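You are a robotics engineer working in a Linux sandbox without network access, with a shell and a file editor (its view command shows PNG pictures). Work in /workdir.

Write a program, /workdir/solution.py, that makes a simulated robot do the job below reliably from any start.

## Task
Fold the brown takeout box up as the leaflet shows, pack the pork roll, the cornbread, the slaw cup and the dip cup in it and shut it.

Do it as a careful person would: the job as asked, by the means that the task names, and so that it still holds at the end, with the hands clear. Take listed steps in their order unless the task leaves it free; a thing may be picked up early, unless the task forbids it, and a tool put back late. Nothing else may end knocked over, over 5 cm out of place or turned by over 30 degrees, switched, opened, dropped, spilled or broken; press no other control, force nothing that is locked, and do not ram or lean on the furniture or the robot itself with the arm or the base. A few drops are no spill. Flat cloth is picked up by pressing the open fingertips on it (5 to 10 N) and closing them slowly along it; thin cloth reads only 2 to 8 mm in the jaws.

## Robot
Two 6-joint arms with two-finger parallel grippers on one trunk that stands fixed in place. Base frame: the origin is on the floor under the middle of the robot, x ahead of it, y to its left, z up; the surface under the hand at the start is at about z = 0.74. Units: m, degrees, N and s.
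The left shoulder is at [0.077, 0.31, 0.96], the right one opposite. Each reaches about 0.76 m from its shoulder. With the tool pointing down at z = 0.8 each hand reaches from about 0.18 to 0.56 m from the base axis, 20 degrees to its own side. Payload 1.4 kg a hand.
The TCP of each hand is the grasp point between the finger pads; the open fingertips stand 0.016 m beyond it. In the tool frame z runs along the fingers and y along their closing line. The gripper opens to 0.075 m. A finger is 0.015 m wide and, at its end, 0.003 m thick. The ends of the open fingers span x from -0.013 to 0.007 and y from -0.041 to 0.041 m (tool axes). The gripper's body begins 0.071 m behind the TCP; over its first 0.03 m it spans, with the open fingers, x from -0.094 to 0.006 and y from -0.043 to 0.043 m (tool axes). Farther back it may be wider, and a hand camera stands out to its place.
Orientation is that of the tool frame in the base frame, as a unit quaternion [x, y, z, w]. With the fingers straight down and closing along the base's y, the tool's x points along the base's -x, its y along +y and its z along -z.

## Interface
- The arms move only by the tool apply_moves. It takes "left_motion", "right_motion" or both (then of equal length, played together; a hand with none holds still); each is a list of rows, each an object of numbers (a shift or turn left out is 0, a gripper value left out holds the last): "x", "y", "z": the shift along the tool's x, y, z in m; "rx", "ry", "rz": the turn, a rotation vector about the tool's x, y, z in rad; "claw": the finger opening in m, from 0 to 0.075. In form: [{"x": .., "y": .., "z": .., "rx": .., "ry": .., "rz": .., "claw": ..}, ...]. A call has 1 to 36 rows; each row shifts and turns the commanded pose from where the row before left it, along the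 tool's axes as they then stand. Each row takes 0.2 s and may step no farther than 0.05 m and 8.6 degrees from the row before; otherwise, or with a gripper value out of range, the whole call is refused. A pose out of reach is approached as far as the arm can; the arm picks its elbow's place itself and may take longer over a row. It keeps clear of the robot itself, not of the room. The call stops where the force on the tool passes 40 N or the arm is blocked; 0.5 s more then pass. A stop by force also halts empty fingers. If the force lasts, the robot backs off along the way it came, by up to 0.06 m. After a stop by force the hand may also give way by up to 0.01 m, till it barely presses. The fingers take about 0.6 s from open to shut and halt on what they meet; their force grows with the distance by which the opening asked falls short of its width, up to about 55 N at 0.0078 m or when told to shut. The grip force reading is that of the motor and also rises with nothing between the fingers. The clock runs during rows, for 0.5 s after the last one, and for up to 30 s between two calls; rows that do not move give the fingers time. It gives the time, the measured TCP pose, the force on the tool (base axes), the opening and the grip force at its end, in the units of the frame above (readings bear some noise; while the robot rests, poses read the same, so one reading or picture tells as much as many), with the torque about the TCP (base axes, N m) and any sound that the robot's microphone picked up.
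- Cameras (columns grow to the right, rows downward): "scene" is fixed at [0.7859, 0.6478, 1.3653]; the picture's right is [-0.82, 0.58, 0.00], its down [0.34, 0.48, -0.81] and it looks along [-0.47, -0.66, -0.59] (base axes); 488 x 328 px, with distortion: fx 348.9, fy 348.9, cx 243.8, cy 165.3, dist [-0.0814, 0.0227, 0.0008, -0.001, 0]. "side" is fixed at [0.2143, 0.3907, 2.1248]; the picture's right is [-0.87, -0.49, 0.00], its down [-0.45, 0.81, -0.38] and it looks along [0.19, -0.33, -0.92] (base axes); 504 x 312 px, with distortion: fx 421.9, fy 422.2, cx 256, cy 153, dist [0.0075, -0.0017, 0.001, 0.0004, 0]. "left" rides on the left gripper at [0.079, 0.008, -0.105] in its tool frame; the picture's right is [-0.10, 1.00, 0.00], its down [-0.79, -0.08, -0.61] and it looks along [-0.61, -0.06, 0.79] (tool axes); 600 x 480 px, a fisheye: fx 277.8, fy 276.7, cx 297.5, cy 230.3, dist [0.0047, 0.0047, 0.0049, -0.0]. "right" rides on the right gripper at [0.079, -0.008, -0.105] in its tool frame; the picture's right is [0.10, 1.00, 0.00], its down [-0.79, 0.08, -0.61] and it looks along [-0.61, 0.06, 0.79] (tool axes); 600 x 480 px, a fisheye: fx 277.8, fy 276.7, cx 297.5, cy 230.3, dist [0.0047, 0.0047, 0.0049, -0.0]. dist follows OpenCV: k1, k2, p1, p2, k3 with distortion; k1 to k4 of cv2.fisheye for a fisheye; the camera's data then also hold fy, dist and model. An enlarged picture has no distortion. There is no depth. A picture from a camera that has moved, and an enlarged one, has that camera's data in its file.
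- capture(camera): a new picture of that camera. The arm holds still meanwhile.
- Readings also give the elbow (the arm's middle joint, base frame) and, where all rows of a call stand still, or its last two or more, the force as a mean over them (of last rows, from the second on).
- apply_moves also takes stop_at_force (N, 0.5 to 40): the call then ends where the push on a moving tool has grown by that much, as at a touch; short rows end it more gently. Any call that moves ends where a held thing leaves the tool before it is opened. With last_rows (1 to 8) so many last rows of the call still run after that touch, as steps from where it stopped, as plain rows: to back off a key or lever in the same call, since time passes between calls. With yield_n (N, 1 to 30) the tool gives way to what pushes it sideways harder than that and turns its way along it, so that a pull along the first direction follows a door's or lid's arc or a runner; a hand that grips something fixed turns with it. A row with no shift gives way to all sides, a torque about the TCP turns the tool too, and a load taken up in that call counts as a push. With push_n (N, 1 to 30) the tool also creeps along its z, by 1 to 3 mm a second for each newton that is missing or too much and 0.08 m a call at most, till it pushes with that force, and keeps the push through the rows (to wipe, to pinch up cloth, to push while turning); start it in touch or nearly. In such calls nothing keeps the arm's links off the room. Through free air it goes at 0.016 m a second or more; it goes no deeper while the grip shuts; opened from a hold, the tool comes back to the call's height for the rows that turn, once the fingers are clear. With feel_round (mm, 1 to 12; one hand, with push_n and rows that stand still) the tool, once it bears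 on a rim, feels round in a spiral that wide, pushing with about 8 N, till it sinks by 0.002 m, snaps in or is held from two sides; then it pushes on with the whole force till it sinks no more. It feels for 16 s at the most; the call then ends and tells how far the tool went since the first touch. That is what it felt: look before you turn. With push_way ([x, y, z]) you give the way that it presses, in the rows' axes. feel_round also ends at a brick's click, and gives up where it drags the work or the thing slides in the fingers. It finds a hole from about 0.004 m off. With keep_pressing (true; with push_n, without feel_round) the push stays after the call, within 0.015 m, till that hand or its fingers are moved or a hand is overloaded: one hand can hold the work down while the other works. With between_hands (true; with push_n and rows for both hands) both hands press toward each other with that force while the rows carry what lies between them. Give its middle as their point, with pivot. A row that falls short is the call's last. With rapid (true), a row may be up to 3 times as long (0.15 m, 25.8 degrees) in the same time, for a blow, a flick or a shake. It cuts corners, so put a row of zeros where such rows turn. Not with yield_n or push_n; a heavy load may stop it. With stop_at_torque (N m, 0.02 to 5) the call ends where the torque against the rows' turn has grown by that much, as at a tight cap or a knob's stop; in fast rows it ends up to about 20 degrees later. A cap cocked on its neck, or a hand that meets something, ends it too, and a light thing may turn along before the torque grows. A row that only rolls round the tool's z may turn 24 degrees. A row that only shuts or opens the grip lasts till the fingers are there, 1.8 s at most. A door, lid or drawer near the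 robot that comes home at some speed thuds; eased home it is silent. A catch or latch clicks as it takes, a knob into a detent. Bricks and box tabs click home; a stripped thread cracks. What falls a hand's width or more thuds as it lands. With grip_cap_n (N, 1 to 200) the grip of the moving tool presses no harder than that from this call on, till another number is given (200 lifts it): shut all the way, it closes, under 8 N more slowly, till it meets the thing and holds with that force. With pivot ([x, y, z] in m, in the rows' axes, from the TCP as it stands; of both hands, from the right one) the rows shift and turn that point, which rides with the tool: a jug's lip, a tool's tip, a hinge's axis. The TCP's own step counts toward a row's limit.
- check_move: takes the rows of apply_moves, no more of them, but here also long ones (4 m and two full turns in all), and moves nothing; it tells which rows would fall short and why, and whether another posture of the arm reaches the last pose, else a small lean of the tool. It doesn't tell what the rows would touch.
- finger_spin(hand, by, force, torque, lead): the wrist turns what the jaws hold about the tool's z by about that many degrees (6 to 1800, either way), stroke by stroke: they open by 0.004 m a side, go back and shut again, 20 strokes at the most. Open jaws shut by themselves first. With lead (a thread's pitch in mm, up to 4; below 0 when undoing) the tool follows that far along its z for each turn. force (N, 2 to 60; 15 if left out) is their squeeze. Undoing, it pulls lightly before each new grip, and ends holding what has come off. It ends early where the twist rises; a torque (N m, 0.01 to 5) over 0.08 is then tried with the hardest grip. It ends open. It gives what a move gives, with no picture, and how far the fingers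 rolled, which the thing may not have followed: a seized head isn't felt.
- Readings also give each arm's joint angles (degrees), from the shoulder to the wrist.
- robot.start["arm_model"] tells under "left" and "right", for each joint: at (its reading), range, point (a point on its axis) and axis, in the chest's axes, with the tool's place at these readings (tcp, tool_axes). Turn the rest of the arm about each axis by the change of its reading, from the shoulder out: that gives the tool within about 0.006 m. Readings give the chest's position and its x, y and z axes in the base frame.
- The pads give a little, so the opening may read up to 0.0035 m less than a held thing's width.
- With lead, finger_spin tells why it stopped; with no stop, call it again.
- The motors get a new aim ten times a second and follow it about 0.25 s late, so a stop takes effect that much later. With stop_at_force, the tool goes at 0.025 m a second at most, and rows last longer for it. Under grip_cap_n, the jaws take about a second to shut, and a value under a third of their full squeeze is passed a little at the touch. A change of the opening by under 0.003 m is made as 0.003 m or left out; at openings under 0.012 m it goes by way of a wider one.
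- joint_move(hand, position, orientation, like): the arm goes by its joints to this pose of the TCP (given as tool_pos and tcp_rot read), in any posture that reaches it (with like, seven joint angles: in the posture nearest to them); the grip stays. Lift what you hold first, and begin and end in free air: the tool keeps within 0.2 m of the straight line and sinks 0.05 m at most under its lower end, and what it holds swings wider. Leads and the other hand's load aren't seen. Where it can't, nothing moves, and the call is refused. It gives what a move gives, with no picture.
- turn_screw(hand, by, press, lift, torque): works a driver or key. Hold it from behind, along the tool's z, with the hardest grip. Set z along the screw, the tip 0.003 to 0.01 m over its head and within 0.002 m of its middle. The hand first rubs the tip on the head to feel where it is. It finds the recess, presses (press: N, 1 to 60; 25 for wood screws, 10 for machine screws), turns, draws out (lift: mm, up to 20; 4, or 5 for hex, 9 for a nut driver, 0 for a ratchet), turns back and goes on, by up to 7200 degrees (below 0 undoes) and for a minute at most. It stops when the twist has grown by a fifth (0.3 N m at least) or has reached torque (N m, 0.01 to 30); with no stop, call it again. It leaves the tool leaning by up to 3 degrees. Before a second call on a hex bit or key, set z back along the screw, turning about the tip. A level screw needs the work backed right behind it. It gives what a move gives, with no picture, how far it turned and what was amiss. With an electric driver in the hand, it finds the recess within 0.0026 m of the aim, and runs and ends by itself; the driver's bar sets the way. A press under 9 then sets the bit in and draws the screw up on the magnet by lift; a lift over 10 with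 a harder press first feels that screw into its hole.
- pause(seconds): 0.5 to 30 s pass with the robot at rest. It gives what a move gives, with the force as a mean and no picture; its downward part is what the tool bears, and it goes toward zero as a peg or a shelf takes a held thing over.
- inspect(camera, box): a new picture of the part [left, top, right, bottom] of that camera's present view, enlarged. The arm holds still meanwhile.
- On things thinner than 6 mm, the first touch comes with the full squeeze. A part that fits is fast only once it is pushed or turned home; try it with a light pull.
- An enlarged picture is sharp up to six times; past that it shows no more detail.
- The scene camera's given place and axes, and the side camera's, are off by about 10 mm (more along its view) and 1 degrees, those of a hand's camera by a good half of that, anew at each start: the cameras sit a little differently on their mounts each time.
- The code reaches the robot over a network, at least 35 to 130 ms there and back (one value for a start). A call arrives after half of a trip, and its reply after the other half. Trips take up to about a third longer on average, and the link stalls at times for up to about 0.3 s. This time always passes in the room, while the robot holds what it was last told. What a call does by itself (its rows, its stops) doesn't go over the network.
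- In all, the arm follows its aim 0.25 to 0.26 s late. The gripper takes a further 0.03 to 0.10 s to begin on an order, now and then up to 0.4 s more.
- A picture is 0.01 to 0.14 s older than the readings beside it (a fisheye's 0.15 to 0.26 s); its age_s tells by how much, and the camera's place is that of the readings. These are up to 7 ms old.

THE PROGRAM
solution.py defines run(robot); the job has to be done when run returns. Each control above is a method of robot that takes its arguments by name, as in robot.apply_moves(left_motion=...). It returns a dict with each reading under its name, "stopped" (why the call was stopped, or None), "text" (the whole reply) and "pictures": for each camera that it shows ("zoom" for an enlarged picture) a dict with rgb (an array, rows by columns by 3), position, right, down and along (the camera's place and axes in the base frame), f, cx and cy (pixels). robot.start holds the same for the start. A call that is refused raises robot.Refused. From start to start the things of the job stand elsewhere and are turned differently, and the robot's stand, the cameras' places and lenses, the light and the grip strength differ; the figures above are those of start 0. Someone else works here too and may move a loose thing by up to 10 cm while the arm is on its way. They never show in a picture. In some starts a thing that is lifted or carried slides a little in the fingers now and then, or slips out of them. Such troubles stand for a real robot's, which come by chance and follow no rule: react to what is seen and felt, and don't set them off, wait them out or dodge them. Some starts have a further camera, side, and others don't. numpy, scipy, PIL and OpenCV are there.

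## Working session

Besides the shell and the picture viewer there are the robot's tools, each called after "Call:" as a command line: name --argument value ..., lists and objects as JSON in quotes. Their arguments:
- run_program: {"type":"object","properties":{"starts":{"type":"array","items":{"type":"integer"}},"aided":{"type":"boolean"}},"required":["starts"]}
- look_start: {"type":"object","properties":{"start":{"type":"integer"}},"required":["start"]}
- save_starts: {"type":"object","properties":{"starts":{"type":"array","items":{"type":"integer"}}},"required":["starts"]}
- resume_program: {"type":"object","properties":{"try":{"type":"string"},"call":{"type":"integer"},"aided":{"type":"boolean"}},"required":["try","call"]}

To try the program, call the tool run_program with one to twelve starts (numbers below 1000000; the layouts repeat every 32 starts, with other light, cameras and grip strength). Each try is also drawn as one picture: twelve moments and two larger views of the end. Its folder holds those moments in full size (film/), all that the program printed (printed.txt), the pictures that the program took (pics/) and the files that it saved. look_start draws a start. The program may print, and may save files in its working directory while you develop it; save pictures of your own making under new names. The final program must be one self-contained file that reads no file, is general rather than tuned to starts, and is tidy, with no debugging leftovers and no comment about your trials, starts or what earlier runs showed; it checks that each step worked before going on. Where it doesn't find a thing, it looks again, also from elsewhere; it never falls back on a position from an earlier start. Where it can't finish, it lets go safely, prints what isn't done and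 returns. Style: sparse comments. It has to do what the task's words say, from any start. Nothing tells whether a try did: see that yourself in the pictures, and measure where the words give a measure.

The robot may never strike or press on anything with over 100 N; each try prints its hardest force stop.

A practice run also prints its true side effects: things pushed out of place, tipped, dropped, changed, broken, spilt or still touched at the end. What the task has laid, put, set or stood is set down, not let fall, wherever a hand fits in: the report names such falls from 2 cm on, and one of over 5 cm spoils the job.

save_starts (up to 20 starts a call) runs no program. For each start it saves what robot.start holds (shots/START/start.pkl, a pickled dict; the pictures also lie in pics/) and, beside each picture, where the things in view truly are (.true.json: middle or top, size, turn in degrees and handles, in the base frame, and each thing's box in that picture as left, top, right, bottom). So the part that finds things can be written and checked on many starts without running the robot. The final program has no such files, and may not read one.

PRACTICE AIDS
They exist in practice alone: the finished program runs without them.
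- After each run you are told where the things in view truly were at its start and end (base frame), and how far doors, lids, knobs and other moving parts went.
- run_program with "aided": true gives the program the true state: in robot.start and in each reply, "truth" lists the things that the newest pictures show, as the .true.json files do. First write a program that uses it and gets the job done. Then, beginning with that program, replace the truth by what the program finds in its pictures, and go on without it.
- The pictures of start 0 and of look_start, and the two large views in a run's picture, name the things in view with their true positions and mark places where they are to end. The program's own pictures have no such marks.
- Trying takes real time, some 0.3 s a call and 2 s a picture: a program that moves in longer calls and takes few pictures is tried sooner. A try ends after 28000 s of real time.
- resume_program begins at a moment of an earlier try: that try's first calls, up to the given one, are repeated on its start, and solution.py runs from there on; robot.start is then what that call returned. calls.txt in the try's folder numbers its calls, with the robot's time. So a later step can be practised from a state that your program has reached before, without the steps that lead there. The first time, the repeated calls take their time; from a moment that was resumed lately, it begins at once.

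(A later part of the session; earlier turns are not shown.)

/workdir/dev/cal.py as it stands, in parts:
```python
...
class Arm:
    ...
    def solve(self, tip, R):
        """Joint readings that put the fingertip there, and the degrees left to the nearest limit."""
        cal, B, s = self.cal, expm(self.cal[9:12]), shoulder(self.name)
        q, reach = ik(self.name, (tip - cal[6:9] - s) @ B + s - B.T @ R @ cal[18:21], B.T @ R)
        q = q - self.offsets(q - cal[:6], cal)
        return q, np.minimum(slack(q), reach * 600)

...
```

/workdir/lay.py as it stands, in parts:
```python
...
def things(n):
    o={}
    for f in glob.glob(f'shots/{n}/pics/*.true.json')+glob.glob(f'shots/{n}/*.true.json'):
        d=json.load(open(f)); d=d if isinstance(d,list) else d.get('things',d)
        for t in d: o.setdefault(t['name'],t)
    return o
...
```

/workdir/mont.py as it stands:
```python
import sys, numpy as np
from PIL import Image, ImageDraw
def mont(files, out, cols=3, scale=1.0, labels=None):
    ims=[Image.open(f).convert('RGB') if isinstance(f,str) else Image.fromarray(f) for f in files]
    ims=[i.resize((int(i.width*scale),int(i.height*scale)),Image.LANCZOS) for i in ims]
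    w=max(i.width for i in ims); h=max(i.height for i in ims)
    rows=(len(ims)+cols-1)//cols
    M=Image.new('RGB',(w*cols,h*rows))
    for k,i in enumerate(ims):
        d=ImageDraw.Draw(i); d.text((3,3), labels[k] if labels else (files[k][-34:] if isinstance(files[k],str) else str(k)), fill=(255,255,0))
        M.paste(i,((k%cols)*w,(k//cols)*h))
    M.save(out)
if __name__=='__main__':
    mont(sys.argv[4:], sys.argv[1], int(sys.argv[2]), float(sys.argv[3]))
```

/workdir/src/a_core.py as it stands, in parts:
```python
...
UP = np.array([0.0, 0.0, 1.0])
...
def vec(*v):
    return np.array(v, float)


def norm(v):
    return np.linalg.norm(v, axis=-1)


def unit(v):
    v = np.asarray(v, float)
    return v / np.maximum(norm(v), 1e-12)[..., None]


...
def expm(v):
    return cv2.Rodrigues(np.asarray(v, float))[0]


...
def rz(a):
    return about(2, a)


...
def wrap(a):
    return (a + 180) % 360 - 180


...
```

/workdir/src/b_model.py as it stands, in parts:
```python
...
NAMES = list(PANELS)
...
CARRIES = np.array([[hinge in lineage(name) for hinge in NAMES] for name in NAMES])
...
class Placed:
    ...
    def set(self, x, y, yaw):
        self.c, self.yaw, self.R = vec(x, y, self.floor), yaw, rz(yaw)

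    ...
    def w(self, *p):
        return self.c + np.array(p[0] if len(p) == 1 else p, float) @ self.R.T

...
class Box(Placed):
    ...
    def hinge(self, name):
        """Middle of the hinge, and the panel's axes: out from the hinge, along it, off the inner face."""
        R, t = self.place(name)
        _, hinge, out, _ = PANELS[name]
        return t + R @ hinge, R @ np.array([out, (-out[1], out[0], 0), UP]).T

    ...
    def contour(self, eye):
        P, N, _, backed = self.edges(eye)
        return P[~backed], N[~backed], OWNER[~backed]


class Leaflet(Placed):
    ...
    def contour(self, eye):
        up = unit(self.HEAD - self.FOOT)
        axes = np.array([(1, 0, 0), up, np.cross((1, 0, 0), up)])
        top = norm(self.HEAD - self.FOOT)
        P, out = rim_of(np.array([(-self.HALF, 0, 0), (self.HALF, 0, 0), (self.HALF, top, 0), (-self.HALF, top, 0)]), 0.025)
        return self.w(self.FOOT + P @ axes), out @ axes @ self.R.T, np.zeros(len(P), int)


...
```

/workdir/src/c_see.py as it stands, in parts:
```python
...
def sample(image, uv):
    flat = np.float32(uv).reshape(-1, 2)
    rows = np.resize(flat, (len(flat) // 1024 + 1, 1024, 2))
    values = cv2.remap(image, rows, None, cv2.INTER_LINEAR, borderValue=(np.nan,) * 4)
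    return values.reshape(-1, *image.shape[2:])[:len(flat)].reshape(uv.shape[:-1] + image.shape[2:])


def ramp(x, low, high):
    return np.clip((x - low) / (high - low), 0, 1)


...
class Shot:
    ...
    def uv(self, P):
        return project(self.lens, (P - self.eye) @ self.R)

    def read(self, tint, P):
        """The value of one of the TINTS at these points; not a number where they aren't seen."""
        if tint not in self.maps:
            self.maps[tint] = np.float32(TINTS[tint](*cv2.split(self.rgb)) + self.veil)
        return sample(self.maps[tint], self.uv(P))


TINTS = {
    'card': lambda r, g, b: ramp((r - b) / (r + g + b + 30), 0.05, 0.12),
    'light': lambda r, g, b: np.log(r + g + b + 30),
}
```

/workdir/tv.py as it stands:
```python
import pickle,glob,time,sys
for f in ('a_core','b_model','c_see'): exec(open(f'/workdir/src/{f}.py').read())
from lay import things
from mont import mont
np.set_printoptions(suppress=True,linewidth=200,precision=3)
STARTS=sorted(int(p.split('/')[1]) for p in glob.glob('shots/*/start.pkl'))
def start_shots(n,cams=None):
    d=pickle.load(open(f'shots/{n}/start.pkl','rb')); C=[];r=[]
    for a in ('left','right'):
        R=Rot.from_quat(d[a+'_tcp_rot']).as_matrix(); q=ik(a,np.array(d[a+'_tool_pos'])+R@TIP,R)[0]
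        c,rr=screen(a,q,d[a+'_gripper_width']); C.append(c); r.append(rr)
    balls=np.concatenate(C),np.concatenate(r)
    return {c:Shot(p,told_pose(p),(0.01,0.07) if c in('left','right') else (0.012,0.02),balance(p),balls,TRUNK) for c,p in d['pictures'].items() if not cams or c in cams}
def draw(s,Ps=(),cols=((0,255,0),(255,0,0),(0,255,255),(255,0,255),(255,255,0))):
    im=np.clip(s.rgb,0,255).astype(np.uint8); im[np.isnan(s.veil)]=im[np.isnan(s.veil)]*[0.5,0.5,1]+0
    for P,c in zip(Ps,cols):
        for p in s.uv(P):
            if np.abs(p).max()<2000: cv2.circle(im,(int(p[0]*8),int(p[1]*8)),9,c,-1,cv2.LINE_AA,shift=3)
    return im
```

View /workdir/m.png

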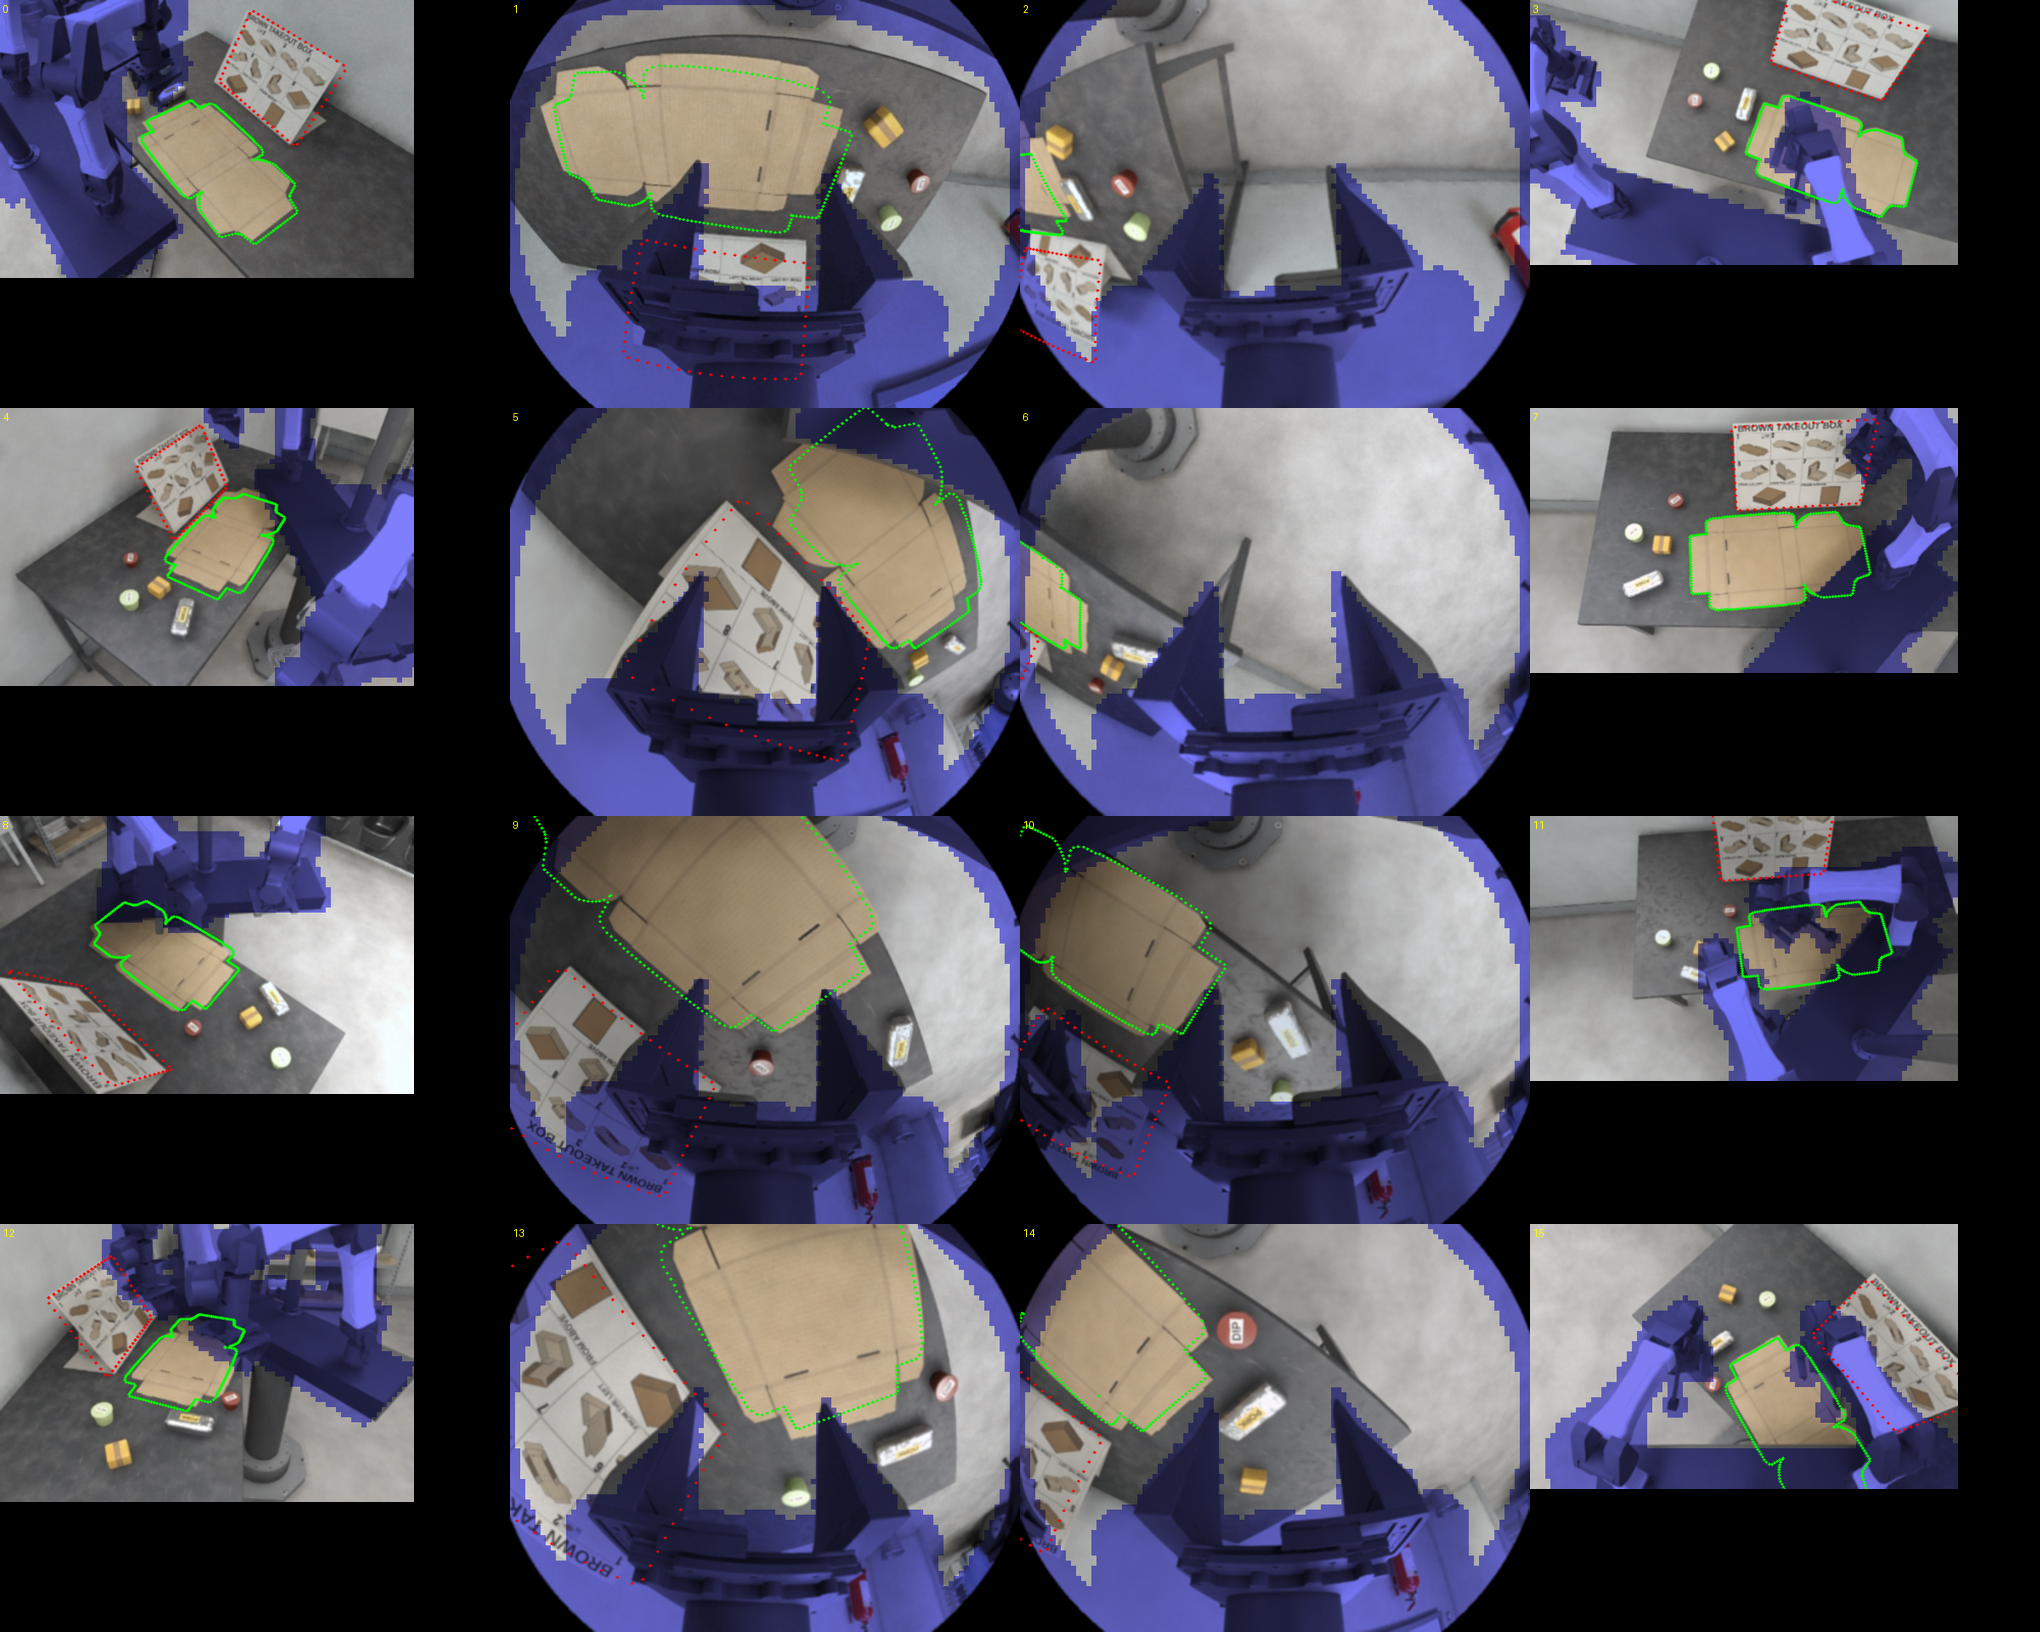

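```bash
cd /workdir && python3 - <<'E'
s=open('src/c_see.py').read()
s=s[:s.index('TINTS = {')]
s+='''TINTS = {
    'card': lambda r, g, b: ramp((r - b) / (r + g + b + 30), 0.05, 0.12),
    'light': lambda r, g, b: ramp(np.minimum(r, b + 40) / np.percentile(g[::8, ::8], 25).clip(45, 95), 1.25, 2),
    'warmth': lambda r, g, b: (r - b) / 40,
}
SHARP = {'card': 'warmth'}


def locate(thing, shots, spread, gaps, count=3000, most=60):
    """Moves the thing to where its outline fits the pictures best, within the spread; tells how well it fits."""
    rng = np.random.default_rng(1)
    poses = thing.pose + rng.uniform(-1, 1, (count, 3)) * spread
    spread = vec(*spread) * 3 / count ** (1 / 3)
    for gap in gaps:
        score, seen, turns = 0, 4, rz(poses[:, 2]).transpose(0, 2, 1)
        for shot in shots:
            P, N, _ = thing.contour(shot.eye)
            pick = rng.permutation(len(P))[:most // 2 if len(poses) > 3000 else most]
            P, N = thing.b(P[pick]), N[pick] @ thing.R * gap * rng.uniform(0.4, 1.5, (len(pick), 1))
            inner, outer = (shot.read(thing.tint, p @ turns + (poses * [1, 1, 0] + UP * thing.floor)[:, None]) for p in (P - N, P + N))
            step = inner - outer
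            score, seen = score + np.nansum(step - 0.25, 1), seen + np.isfinite(step).sum(1)
        best = np.argsort(-score)[:30]
        thing.set(*poses[best[0]])
        poses = poses[best[(rng.uniform(size=400) ** 2 * 30).astype(int)]] + rng.normal(size=(400, 3)) * spread
        poses[0], spread = thing.pose, spread / 2
    return score[best[0]] / seen[best[0]] + 0.25, seen[best[0]]


def find_edges(shot, tint, P, N, reach):
    """How far out from each point the tint falls off, and the size of a pixel there."""
    pixel = 0.001 / norm(shot.uv(P + N * 0.001) - shot.uv(P)).clip(0.05)
    half = int(np.clip(reach / np.median(pixel) / 0.7, 3, 22))
    step = np.maximum(reach / half, 0.5 * pixel)
    marks = np.arange(-half - 2, half + 3)
    profile = shot.read(SHARP.get(tint, tint), P[:, None] + N[:, None] * (step[:, None] * marks)[..., None])
    fall = np.nan_to_num(profile[:, :-4] + profile[:, 1:-3] - profile[:, 3:-1] - profile[:, 4:]) / 2
    k, rows = np.argmax(fall * (1 - 0.3 * np.abs(marks[2:-2]) / half), 1), np.arange(len(P))
    a, b, c = (fall[rows, np.clip(k + i, 0, 2 * half)] for i in (-1, 0, 1))
    offset = (k - half + np.clip(0.5 * (a - c) / np.minimum(a - 2 * b + c, -1e-6), -0.5, 0.5)) * step
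    beyond = shot.read(tint, P + N * (offset + 3 * step)[:, None])
    return np.where((b > 0.2) & (k > 0) & (k < 2 * half) & (beyond < 0.6), offset, np.nan), pixel


def refine(thing, shots, reaches, free=(0.03, 0.03, 8), hinges=None):
    """Fits the thing's pose, the named hinges and the cameras' places to the outlines; tells how many points agree in each picture."""
    hinges = hinges or {}
    own = 3 + len(hinges)
    sigma = np.concatenate([free, list(hinges.values())] + [shot.doubt for shot in shots]) + 1e-7
    done = np.zeros(len(sigma))
    for reach in reaches:
        rows, offsets, pixels, counts = [], [], [], []
        for k, shot in enumerate(shots):
            P, N, owner = thing.contour(shot.eye)
            offset, pixel = find_edges(shot, thing.tint, P, N, reach + 0.5 * shot.doubt[0])
            P, N, owner, pixel, offset = (a[np.isfinite(offset)] for a in (P, N, owner, pixel, offset))
            J = np.zeros((len(P), len(sigma)))
            J[:, :2], J[:, 2] = N[:, :2], np.radians(np.cross(P - thing.c, N)[:, 2])
            for i, name in enumerate(hinges):
                O, M = thing.hinge(name)
                J[:, 3 + i] = -np.radians(np.cross(P - O, N) @ M[:, 1]) * CARRIES[owner, NAMES.index(name)]
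            J[:, own + 6 * k:own + 6 * k + 6] = -np.c_[N, np.cross(P - shot.eye, N)]
            rows.append(J * sigma)
            offsets.append(offset)
            pixels.append(pixel)
            counts.append(np.full(len(P), k))
        J, offset, pixel = (np.concatenate(a) for a in (rows, offsets, pixels))
        noise, error = np.hypot(0.6 * pixel, 0.0005), offset
        for share in (1, 0.5, 0.25, 0.15, 0.15):
            scale = np.maximum(reach * share, noise)
            weight = 1 / (1 + (error / scale / 1.5) ** 2) ** 2 / scale ** 2
            x = np.linalg.solve(J.T @ (J * weight[:, None]) + np.eye(len(sigma)), J.T @ (weight * offset) - done)
            error = offset - J @ x
        done, x = done + x, x * sigma
        thing.set(*(thing.pose + x[:3]))
        for name, turn in zip(hinges, x[3:]):
            thing.angles[name] += turn
        for shot, change in zip(shots, x[own:].reshape(-1, 6)):
            shot.eye, shot.R = shot.eye + change[:3], expm(change[3:]) @ shot.R
    return np.bincount(np.concatenate(counts)[np.abs(error) < 2 * noise], minlength=len(shots))
'''
open('src/c_see.py','w').write(s)
E
cat > t.py <<'E'
exec(open('tv.py').read())
ims=[]; out={}
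for n in STARTS:
  for cams in (None,('scene','left','right')):
    S=start_shots(n,cams); o=things(n); b=o['brown takeout box']; shots=list(S.values())
    t=time.time(); B=Box(0.45,0,0); f=locate(B,shots,(0.3,0.5,180),(0.04,0.03,0.02,0.015),9000); t1=time.time()
    e0=B.pose-[*b['centre'][:2],b['yaw']]
    c=refine(B,shots,(0.04,0.025,0.015,0.008,0.004,0.002)); t2=time.time()
    e=B.pose-[*b['centre'][:2],b['yaw']]
    L=Leaflet(0.6,0,0); g=locate(L,shots,(0.4,0.7,180),(0.04,0.03,0.02,0.012,0.008),12000); t3=time.time()
    print(n,'%.2f %d'%f,(e0[:2]*1000).round(),round(wrap(e0[2])),(e[:2]*1000).round(),round(wrap(e[2]),1),c,'leaf %.2f %d'%g,L.pose,'%.1f %.1f %.1f'%(t1-t,t2-t1,t3-t2))
  ims.append(draw(S['scene'],[B.contour(S['scene'].eye)[0],L.contour(S['scene'].eye)[0]]))
mont(ims,'m.png',7,0.6,[str(n) for n in STARTS])
E
python3 t.py
```

```text
0 0.47 161 [-145.  -50.] -177 [-152.  -37.] -177.7 [73 47 64 55] leaf 0.36 141 [   0.627   -0.445 -133.109] 0.8 0.1 0.9
0 0.45 127 [-147.  -46.] 178 [-154.  -30.] 178.6 [85 46 67] leaf 0.47 105 [   0.631   -0.438 -133.14 ] 0.4 0.1 0.6
1 0.53 99 [-13. -24.] 1 [ 6. -5.] 0.6 [104  92  29  75] leaf 0.63 131 [   0.548   -0.377 -131.997] 0.6 0.1 0.8
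1 0.60 72 [ -9. -20.] 0 [ 7. -6.] 0.7 [104  91  29] leaf 0.56 97 [   0.551   -0.374 -131.712] 0.4 0.1 0.7
2 0.39 172 [ -37. -168.] 179 [ -66. -182.] 178.9 [81 50 45 58] leaf 0.57 156 [  0.674  -0.381 -97.248] 0.6 0.2 0.9
2 0.31 152 [ -18. -141.] -177 [ -34. -173.] -175.5 [64 53 46] leaf 0.48 95 [  0.7    -0.368 -97.662] 0.5 0.2 0.8
3 0.42 134 [-107. -124.] 179 [-137. -111.] -179.4 [59 45 54 24] leaf 0.39 106 [   0.604   -0.392 -134.633] 0.8 0.2 0.9
3 0.43 105 [-104. -132.] 178 [-138. -111.] -179.7 [58 45 55] leaf 0.32 89 [   0.611   -0.325 -128.612] 0.4 0.1 0.6
4 0.40 152 [-124.  -97.] 178 [-146. -100.] 178.4 [70 56 42 76] leaf 0.52 158 [   0.547   -0.3   -131.739] 0.5 0.2 0.7
4 0.34 106 [-115.  -81.] 178 [-153. -115.] -179.7 [73 57 41] leaf 0.37 67 [   0.293   -0.109 -135.925] 0.4 0.1 0.6
5 0.40 144 [-95. -93.] 173 [-131. -117.] 177.5 [109  50  39  58] leaf 0.47 150 [  0.691  -0.266 -93.158] 0.5 0.1 0.7
5 0.47 130 [-85. -79.] 177 [-137. -119.] 178.1 [109  50  40] leaf 0.42 92 [  0.683  -0.267 -91.974] 0.4 0.1 0.5
6 0.44 143 [ -67. -138.] 179 [ -96. -162.] 176.9 [64 53 50 67] leaf 0.56 128 [   0.5     -0.446 -139.034] 0.5 0.1 0.7
6 0.47 102 [ -75. -146.] 178 [-102. -163.] 176.6 [64 53 49] leaf 0.49 99 [   0.492   -0.446 -137.02 ] 0.4 0.1 0.5
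7 0.33 133 [-111. -105.] 177 [-120. -142.] 178.4 [70 47 29 34] leaf 0.33 148 [   0.589   -0.407 -130.896] 0.5 0.1 0.7
7 0.33 100 [-99. -96.] 175 [-124. -141.] 177.2 [72 49 28] leaf 0.33 104 [   0.589   -0.411 -135.662] 0.4 0.1 0.6
8 0.34 170 [-101. -124.] -179 [-117. -111.] 178.2 [76 61 47 63] leaf 0.26 77 [   1.006   -0.275 -133.869] 0.5 0.1 0.8
8 0.44 112 [-114. -157.] 180 [-117. -111.] 178.6 [75 61 46] leaf 0.19 53 [   1.014   -0.257 -133.103] 0.4 0.1 0.6
9 0.37 188 [   4. -165.] -180 [   3. -160.] 178.6 [70 64 66 79] leaf 0.26 156 [  0.395   0.002 -90.01 ] 0.8 0.2 1.1
9 0.34 158 [  -0. -169.] 179 [   3. -160.] 177.9 [70 65 66] leaf 0.35 43 [  0.723  -0.644 180.409] 0.4 0.1 0.5
10 0.38 157 [ -98. -137.] 177 [-117. -142.] 178.6 [46 44 50 77] leaf 0.39 165 [   0.557   -0.342 -131.042] 0.5 0.1 0.7
10 0.37 113 [ -88. -141.] -180 [-112. -144.] 179.9 [49 43 52] leaf 0.37 109 [   0.548   -0.342 -128.004] 0.4 0.1 0.6
11 0.37 161 [ -90. -143.] 180 [-105. -134.] 177.0 [70 56 48 63] leaf 0.43 162 [   0.535   -0.394 -144.876] 0.7 0.2 0.7
11 0.35 110 [ -82. -133.] 179 [-107. -132.] 177.2 [70 56 47] leaf 0.41 101 [   0.532   -0.41  -148.015] 0.4 0.1 0.5
12 0.48 117 [-5.  3.] -3 [-0.  3.] -0.3 [117 106  70  98] leaf 0.67 141 [   0.599   -0.318 -141.091] 0.5 0.1 0.7
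12 0.50 93 [-4.  7.] -5 [1. 2.] -0.2 [117 106  70] leaf 0.62 102 [   0.601   -0.319 -140.293] 0.4 0.1 0.5
13 0.37 132 [ -59. -131.] 178 [ -76. -164.] 176.6 [90 50 36 63] leaf 0.40 150 [  0.703  -0.185 -85.814] 0.7 0.2 1.2
13 0.43 109 [ -57. -130.] -180 [ -79. -163.] 176.8 [90 51 36] leaf 0.50 99 [  0.698  -0.2   -87.03 ] 0.6 0.2 0.8
14 0.35 144 [ -93. -127.] 177 [-118. -132.] 176.4 [65 42 48 48] leaf 0.37 146 [   0.5     -0.348 -139.323] 0.7 0.2 0.9
14 0.33 124 [ -80. -105.] 176 [-117. -130.] 176.8 [64 41 49] leaf 0.46 95 [   0.512   -0.338 -139.114] 0.4 0.1 0.7
15 0.55 135 [-123.  -85.] 176 [-164.  -83.] 177.4 [75 40 55 59] leaf 0.52 155 [   0.479   -0.412 -134.202] 0.7 0.2 1.0
15 0.48 94 [-115.  -90.] 178 [-164.  -86.] 178.0 [73 40 53] leaf 0.47 98 [   0.478   -0.411 -132.683] 0.4 0.1 0.6
16 0.56 188 [ 2. -8.] 1 [ 3. -1.] -0.0 [157 142 154 149] leaf 0.61 154 [   0.601   -0.274 -129.446] 0.6 0.2 0.7
16 0.39 133 [-114. -104.] 178 [-149. -121.] -178.6 [63 44 66] leaf 0.48 100 [   0.581   -0.273 -125.98 ] 0.4 0.2 0.5
17 0.30 165 [ -27. -147.] -180 [ -16. -169.] 179.7 [82 56 33 74] leaf 0.48 158 [  0.753  -0.23  -93.915] 0.6 0.1 0.7
17 0.29 129 [ -17. -145.] -180 [ -23. -178.] -178.9 [72 62 36] leaf 0.39 104 [  0.728  -0.229 -89.239] 0.4 0.1 0.6
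18 0.61 180 [-5. -6.] 2 [ 7. -0.] 0.5 [190 172  52 145] leaf 0.69 132 [  0.845  -0.119 -96.42 ] 0.5 0.2 0.8
18 0.44 128 [  -1. -159.] -179 [   8. -172.] -175.4 [77 65  5] leaf 0.36 92 [  0.834  -0.123 -95.152] 0.5 0.1 0.7
19 0.42 160 [  64. -152.] 179 [  56. -174.] 177.5 [92 69 38 65] leaf 0.51 153 [  0.786  -0.224 -93.858] 0.5 0.1 0.7
19 0.47 132 [  55. -145.] 179 [  55. -178.] 177.7 [91 69 37] leaf 0.44 96 [  0.781  -0.233 -94.701] 0.4 0.1 0.5
20 0.45 135 [-4. -8.] 0 [0. 2.] -0.0 [149 132  88 128] leaf 0.52 147 [   0.692   -0.3   -127.043] 0.5 0.1 0.8
20 0.42 121 [-6. -0.] 1 [-1.  3.] 0.0 [149 132  87] leaf 0.55 97 [   0.692   -0.292 -127.838] 0.5 0.1 0.6
21 0.45 180 [ -60. -126.] 177 [ -92. -135.] 179.5 [87 61 68 68] leaf 0.39 144 [  0.782  -0.195 -99.795] 0.5 0.2 0.8
21 0.44 144 [ -59. -131.] -178 [ -61. -146.] -175.2 [84 61 74] leaf 0.49 93 [  0.814  -0.197 -99.873] 0.4 0.1 0.5
22 0.35 148 [-146.  -97.] 179 [-180.  -77.] 176.6 [58 38 45 52] leaf 0.32 107 [   0.363   -0.492 -127.908] 0.7 0.1 0.8
22 0.25 99 [-150.  -97.] 176 [-183.  -73.] 175.2 [60 38 44] leaf 0.29 64 [  0.575  -0.43  167.607] 0.4 0.2 0.6
23 0.62 177 [ 7. -3.] 0 [-2. -4.] -0.3 [180 125  92 153] leaf 0.50 161 [  0.699  -0.37  -83.459] 0.5 0.1 0.7
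23 0.59 130 [ -37. -157.] 177 [ -75. -169.] 177.4 [103  50  52] leaf 0.44 99 [  0.658  -0.386 -83.901] 0.3 0.1 0.6
24 0.45 120 [11.  8.] -3 [1. 4.] -0.0 [ 98 103  88  83] leaf 0.51 101 [   0.434   -0.432 -141.447] 0.6 0.2 0.7
24 0.48 93 [11. 14.] -7 [-0.  5.] -0.3 [ 98 103  88] leaf 0.53 80 [   0.433   -0.423 -142.513] 0.4 0.1 0.5
25 0.41 142 [-127. -116.] 177 [-158. -110.] 179.7 [63 41 67 41] leaf 0.38 110 [   0.502   -0.444 -128.472] 0.7 0.2 0.9
25 0.41 109 [-131. -109.] 176 [-174. -105.] 177.2 [75 39 67] leaf 0.37 90 [   0.488   -0.436 -127.043] 0.4 0.1 0.7
26 0.35 172 [  22. -146.] 180 [  17. -153.] 179.2 [62 55 15 76] leaf 0.42 158 [  0.73   -0.283 -89.578] 0.5 0.1 0.7
26 0.32 120 [  28. -149.] 178 [  26. -159.] -177.1 [78 52 10] leaf 0.40 79 [  0.411  -0.354 -83.328] 0.4 0.1 0.6
27 0.32 136 [-137.  -64.] 179 [-161.  -62.] 176.9 [62 44 51 46] leaf 0.46 129 [   0.509   -0.434 -132.453] 0.5 0.1 0.8
27 0.45 115 [-4. 14.] 2 [1. 8.] 0.3 [139 113  84] leaf 0.55 98 [   0.542   -0.443 -132.907] 0.4 0.1 0.6
28 0.28 113 [-129. -101.] 176 [-146. -126.] 177.4 [60 39 13 39] leaf 0.33 92 [   0.447   -0.435 -130.786] 0.6 0.2 0.8
28 0.25 77 [-138.  -95.] 177 [-176. -107.] 176.9 [61 37 42] leaf 0.41 60 [   0.409   -0.409 -129.188] 0.4 0.1 0.8
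29 0.43 135 [8. 6.] -1 [-2.  2.] 0.5 [129 108  10 115] leaf 0.47 138 [   0.474   -0.495 -141.813] 0.8 0.2 0.9
29 0.38 98 [3. 5.] 1 [-4.  2.] 0.5 [129 107  10] leaf 0.52 90 [   0.476   -0.492 -142.213] 0.4 0.1 0.5
30 0.43 181 [ -71. -145.] 179 [ -76. -159.] 179.4 [73 58 77 53] leaf 0.44 140 [  0.853  -0.306 -88.033] 0.6 0.1 0.7
30 0.45 147 [ -58. -156.] -180 [ -53. -159.] -177.0 [81 58 81] leaf 0.44 97 [  0.871  -0.299 -89.405] 0.4 0.1 0.5
32 0.24 157 [-126.  -59.] -179 [-161.  -36.] 178.0 [78 44 54 67] leaf 0.49 144 [   0.628   -0.447 -132.047] 0.6 0.2 0.8
32 0.33 49 [-228. -139.] -1 [-198. -136.] 5.4 [38 12  0] leaf 0.36 34 [  0.149   0.123 -52.797] 0.4 0.1 0.5
33 0.66 102 [-5. -3.] 0 [14.  2.] 0.7 [110  91  70  80] leaf 0.69 136 [   0.556   -0.368 -131.048] 0.6 0.2 0.8
33 0.63 90 [-2. -2.] -1 [17.  2.] 0.8 [110  91  70] leaf 0.62 107 [   0.561   -0.37  -131.477] 0.4 0.1 0.6
34 0.30 172 [ -29. -162.] 179 [ -46. -169.] -179.8 [69 59 62 78] leaf 0.54 148 [  0.694  -0.368 -96.278] 0.7 0.2 0.9
34 0.30 143 [  -8. -172.] -178 [ -21. -161.] -176.3 [79 61 62] leaf 0.40 105 [  0.719  -0.357 -97.05 ] 0.4 0.2 0.6
35 0.36 118 [-117. -110.] 178 [-149. -116.] -179.4 [48 43 60 47] leaf 0.40 123 [   0.569   -0.367 -127.109] 0.7 0.2 1.0
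35 0.36 93 [-116. -110.] 180 [-142. -119.] -177.4 [54 43 60] leaf 0.38 100 [   0.578   -0.355 -129.011] 0.5 0.1 0.6
36 0.44 131 [-126. -108.] 179 [-161. -138.] 179.7 [59 40 39 66] leaf 0.29 75 [  0.281  -0.132 220.236] 0.6 0.2 0.8
36 0.40 97 [-132. -100.] 177 [-198. -146.] 179.8 [60 45 46] leaf 0.35 61 [   0.263   -0.124 -138.044] 0.4 0.1 0.6
37 0.51 175 [-111. -119.] 180 [-140. -126.] 178.4 [82 45 50 70] leaf 0.37 162 [  0.678  -0.28  -91.499] 0.6 0.2 0.8
37 0.53 130 [-118. -126.] 179 [-158. -144.] 178.7 [82 47 52] leaf 0.43 47 [  0.399   0.504 -11.805] 0.4 0.1 0.6
38 0.63 138 [-4.  7.] 0 [-1. -3.] -0.4 [124 143 101 120] leaf 0.49 150 [   0.532   -0.441 -140.237] 0.6 0.2 0.8
38 0.51 119 [ -74. -132.] 178 [ -82. -139.] 175.7 [90 59 49] leaf 0.38 101 [   0.508   -0.442 -141.22 ] 0.3 0.1 0.5
39 0.29 124 [-26.  -4.] 7 [5. 3.] 0.5 [124 112  96 105] leaf 0.59 172 [   0.621   -0.385 -132.908] 0.5 0.2 0.7
39 0.29 113 [-112. -136.] -173 [-103. -111.] -179.3 [62 45 45] leaf 0.43 110 [   0.618   -0.379 -133.99 ] 0.4 0.2 0.6
40 0.49 140 [12. 14.] 1 [-2.  3.] 0.5 [158 139 114  24] leaf 0.55 133 [   0.479   -0.4   -131.624] 0.5 0.1 0.8
40 0.50 140 [14. 13.] 0 [-2.  4.] 0.1 [158 139 114] leaf 0.32 77 [   0.28    -0.125 -129.887] 0.4 0.1 0.7
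41 0.42 185 [   9. -144.] -180 [   4. -162.] -177.7 [95 58 64 55] leaf 0.47 55 [   0.782   -0.662 -178.538] 0.5 0.1 0.8
41 0.43 156 [   5. -147.] 179 [   4. -171.] -177.8 [90 54 64] leaf 0.53 81 [  0.721   0.003 -93.424] 0.3 0.1 0.5
49 0.38 158 [ -25. -152.] -180 [ -27. -166.] 180.0 [72 63 59 68] leaf 0.36 161 [  0.733  -0.224 -89.536] 0.4 0.1 0.7
49 0.29 142 [  -1. -149.] -171 [  -0. -169.] -176.4 [73 64 59] leaf 0.36 108 [  0.745  -0.225 -87.685] 0.5 0.1 0.6
63 0.46 164 [ -71. -145.] 179 [ -82. -142.] 177.3 [81 56 54 55] leaf 0.44 161 [   0.587   -0.333 -149.875] 0.5 0.1 0.6
63 0.39 118 [ -84. -138.] 176 [-108. -152.] 177.4 [76 50 63] leaf 0.44 112 [   0.564   -0.343 -150.272] 0.4 0.2 0.5
64 0.48 152 [-154.  -42.] 176 [-187.  -57.] 177.8 [77 45 38 58] leaf 0.53 132 [   0.605   -0.467 -130.866] 0.5 0.1 0.6
64 0.45 118 [-139.  -40.] 179 [-190.  -64.] 179.9 [83 45 38] leaf 0.42 93 [   0.601   -0.456 -129.808] 0.4 0.1 0.5
95 0.45 159 [ -73. -129.] 177 [-102. -139.] 177.5 [75 46 51 59] leaf 0.39 151 [   0.568   -0.305 -148.092] 0.5 0.1 0.8
95 0.43 117 [ -81. -127.] 179 [-106. -140.] 178.1 [76 47 52] leaf 0.46 96 [   0.568   -0.306 -149.669] 0.3 0.1 0.5
1017 0.43 132 [-15. -19.] -2 [-5. -2.] -0.7 [132 119 107  61] leaf 0.62 125 [   0.548   -0.449 -126.035] 0.7 0.2 0.8
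1017 0.29 118 [-115. -112.] 179 [-151. -128.] -178.1 [67 41 53] leaf 0.40 104 [   0.519   -0.447 -119.56 ] 0.4 0.1 0.6
2000 0.37 188 [-112.  -92.] 179 [-121. -111.] 177.3 [85 45 47 67] leaf 0.50 152 [   0.6     -0.287 -129.99 ] 0.5 0.1 0.7
2000 0.32 141 [-94. -96.] -176 [-129. -128.] -176.3 [70 42 42] leaf 0.35 107 [   0.598   -0.279 -128.02 ] 0.4 0.1 0.5
```

```bash
cd /workdir && cat > t.py <<'E'
exec(open('tv.py').read())
ims=[]
for n,cam,lf in ((17,'side',(0.758,-0.222,-95)),(8,'side',(0.475,-0.405,-131)),(29,'scene',(0.475,-0.497,-142)),(28,'scene',(0.479,-0.429,-132))):
    S=start_shots(n); s=S[cam]; b=things(n)['brown takeout box']; B=Box(*b['centre'][:2],b['yaw']); refine(B,[s],(0.02,0.01,0.005,0.003),free=(0,0,0)); L=Leaflet(*lf)
    u,v=np.meshgrid(np.arange(-0.23,0.23,0.001),np.arange(0.32,-0.02,-0.001))
    P=L.w(L.FOOT+u[...,None]*[1,0,0]+v[...,None]*unit(L.HEAD-L.FOOT))
    ims.append(np.nan_to_num(sample(s.rgb,s.uv(P))).clip(0,255).astype(np.uint8))
mont(ims,'m.png',4,1.0)
E
python3 t.py
```

```text
(no output)
```

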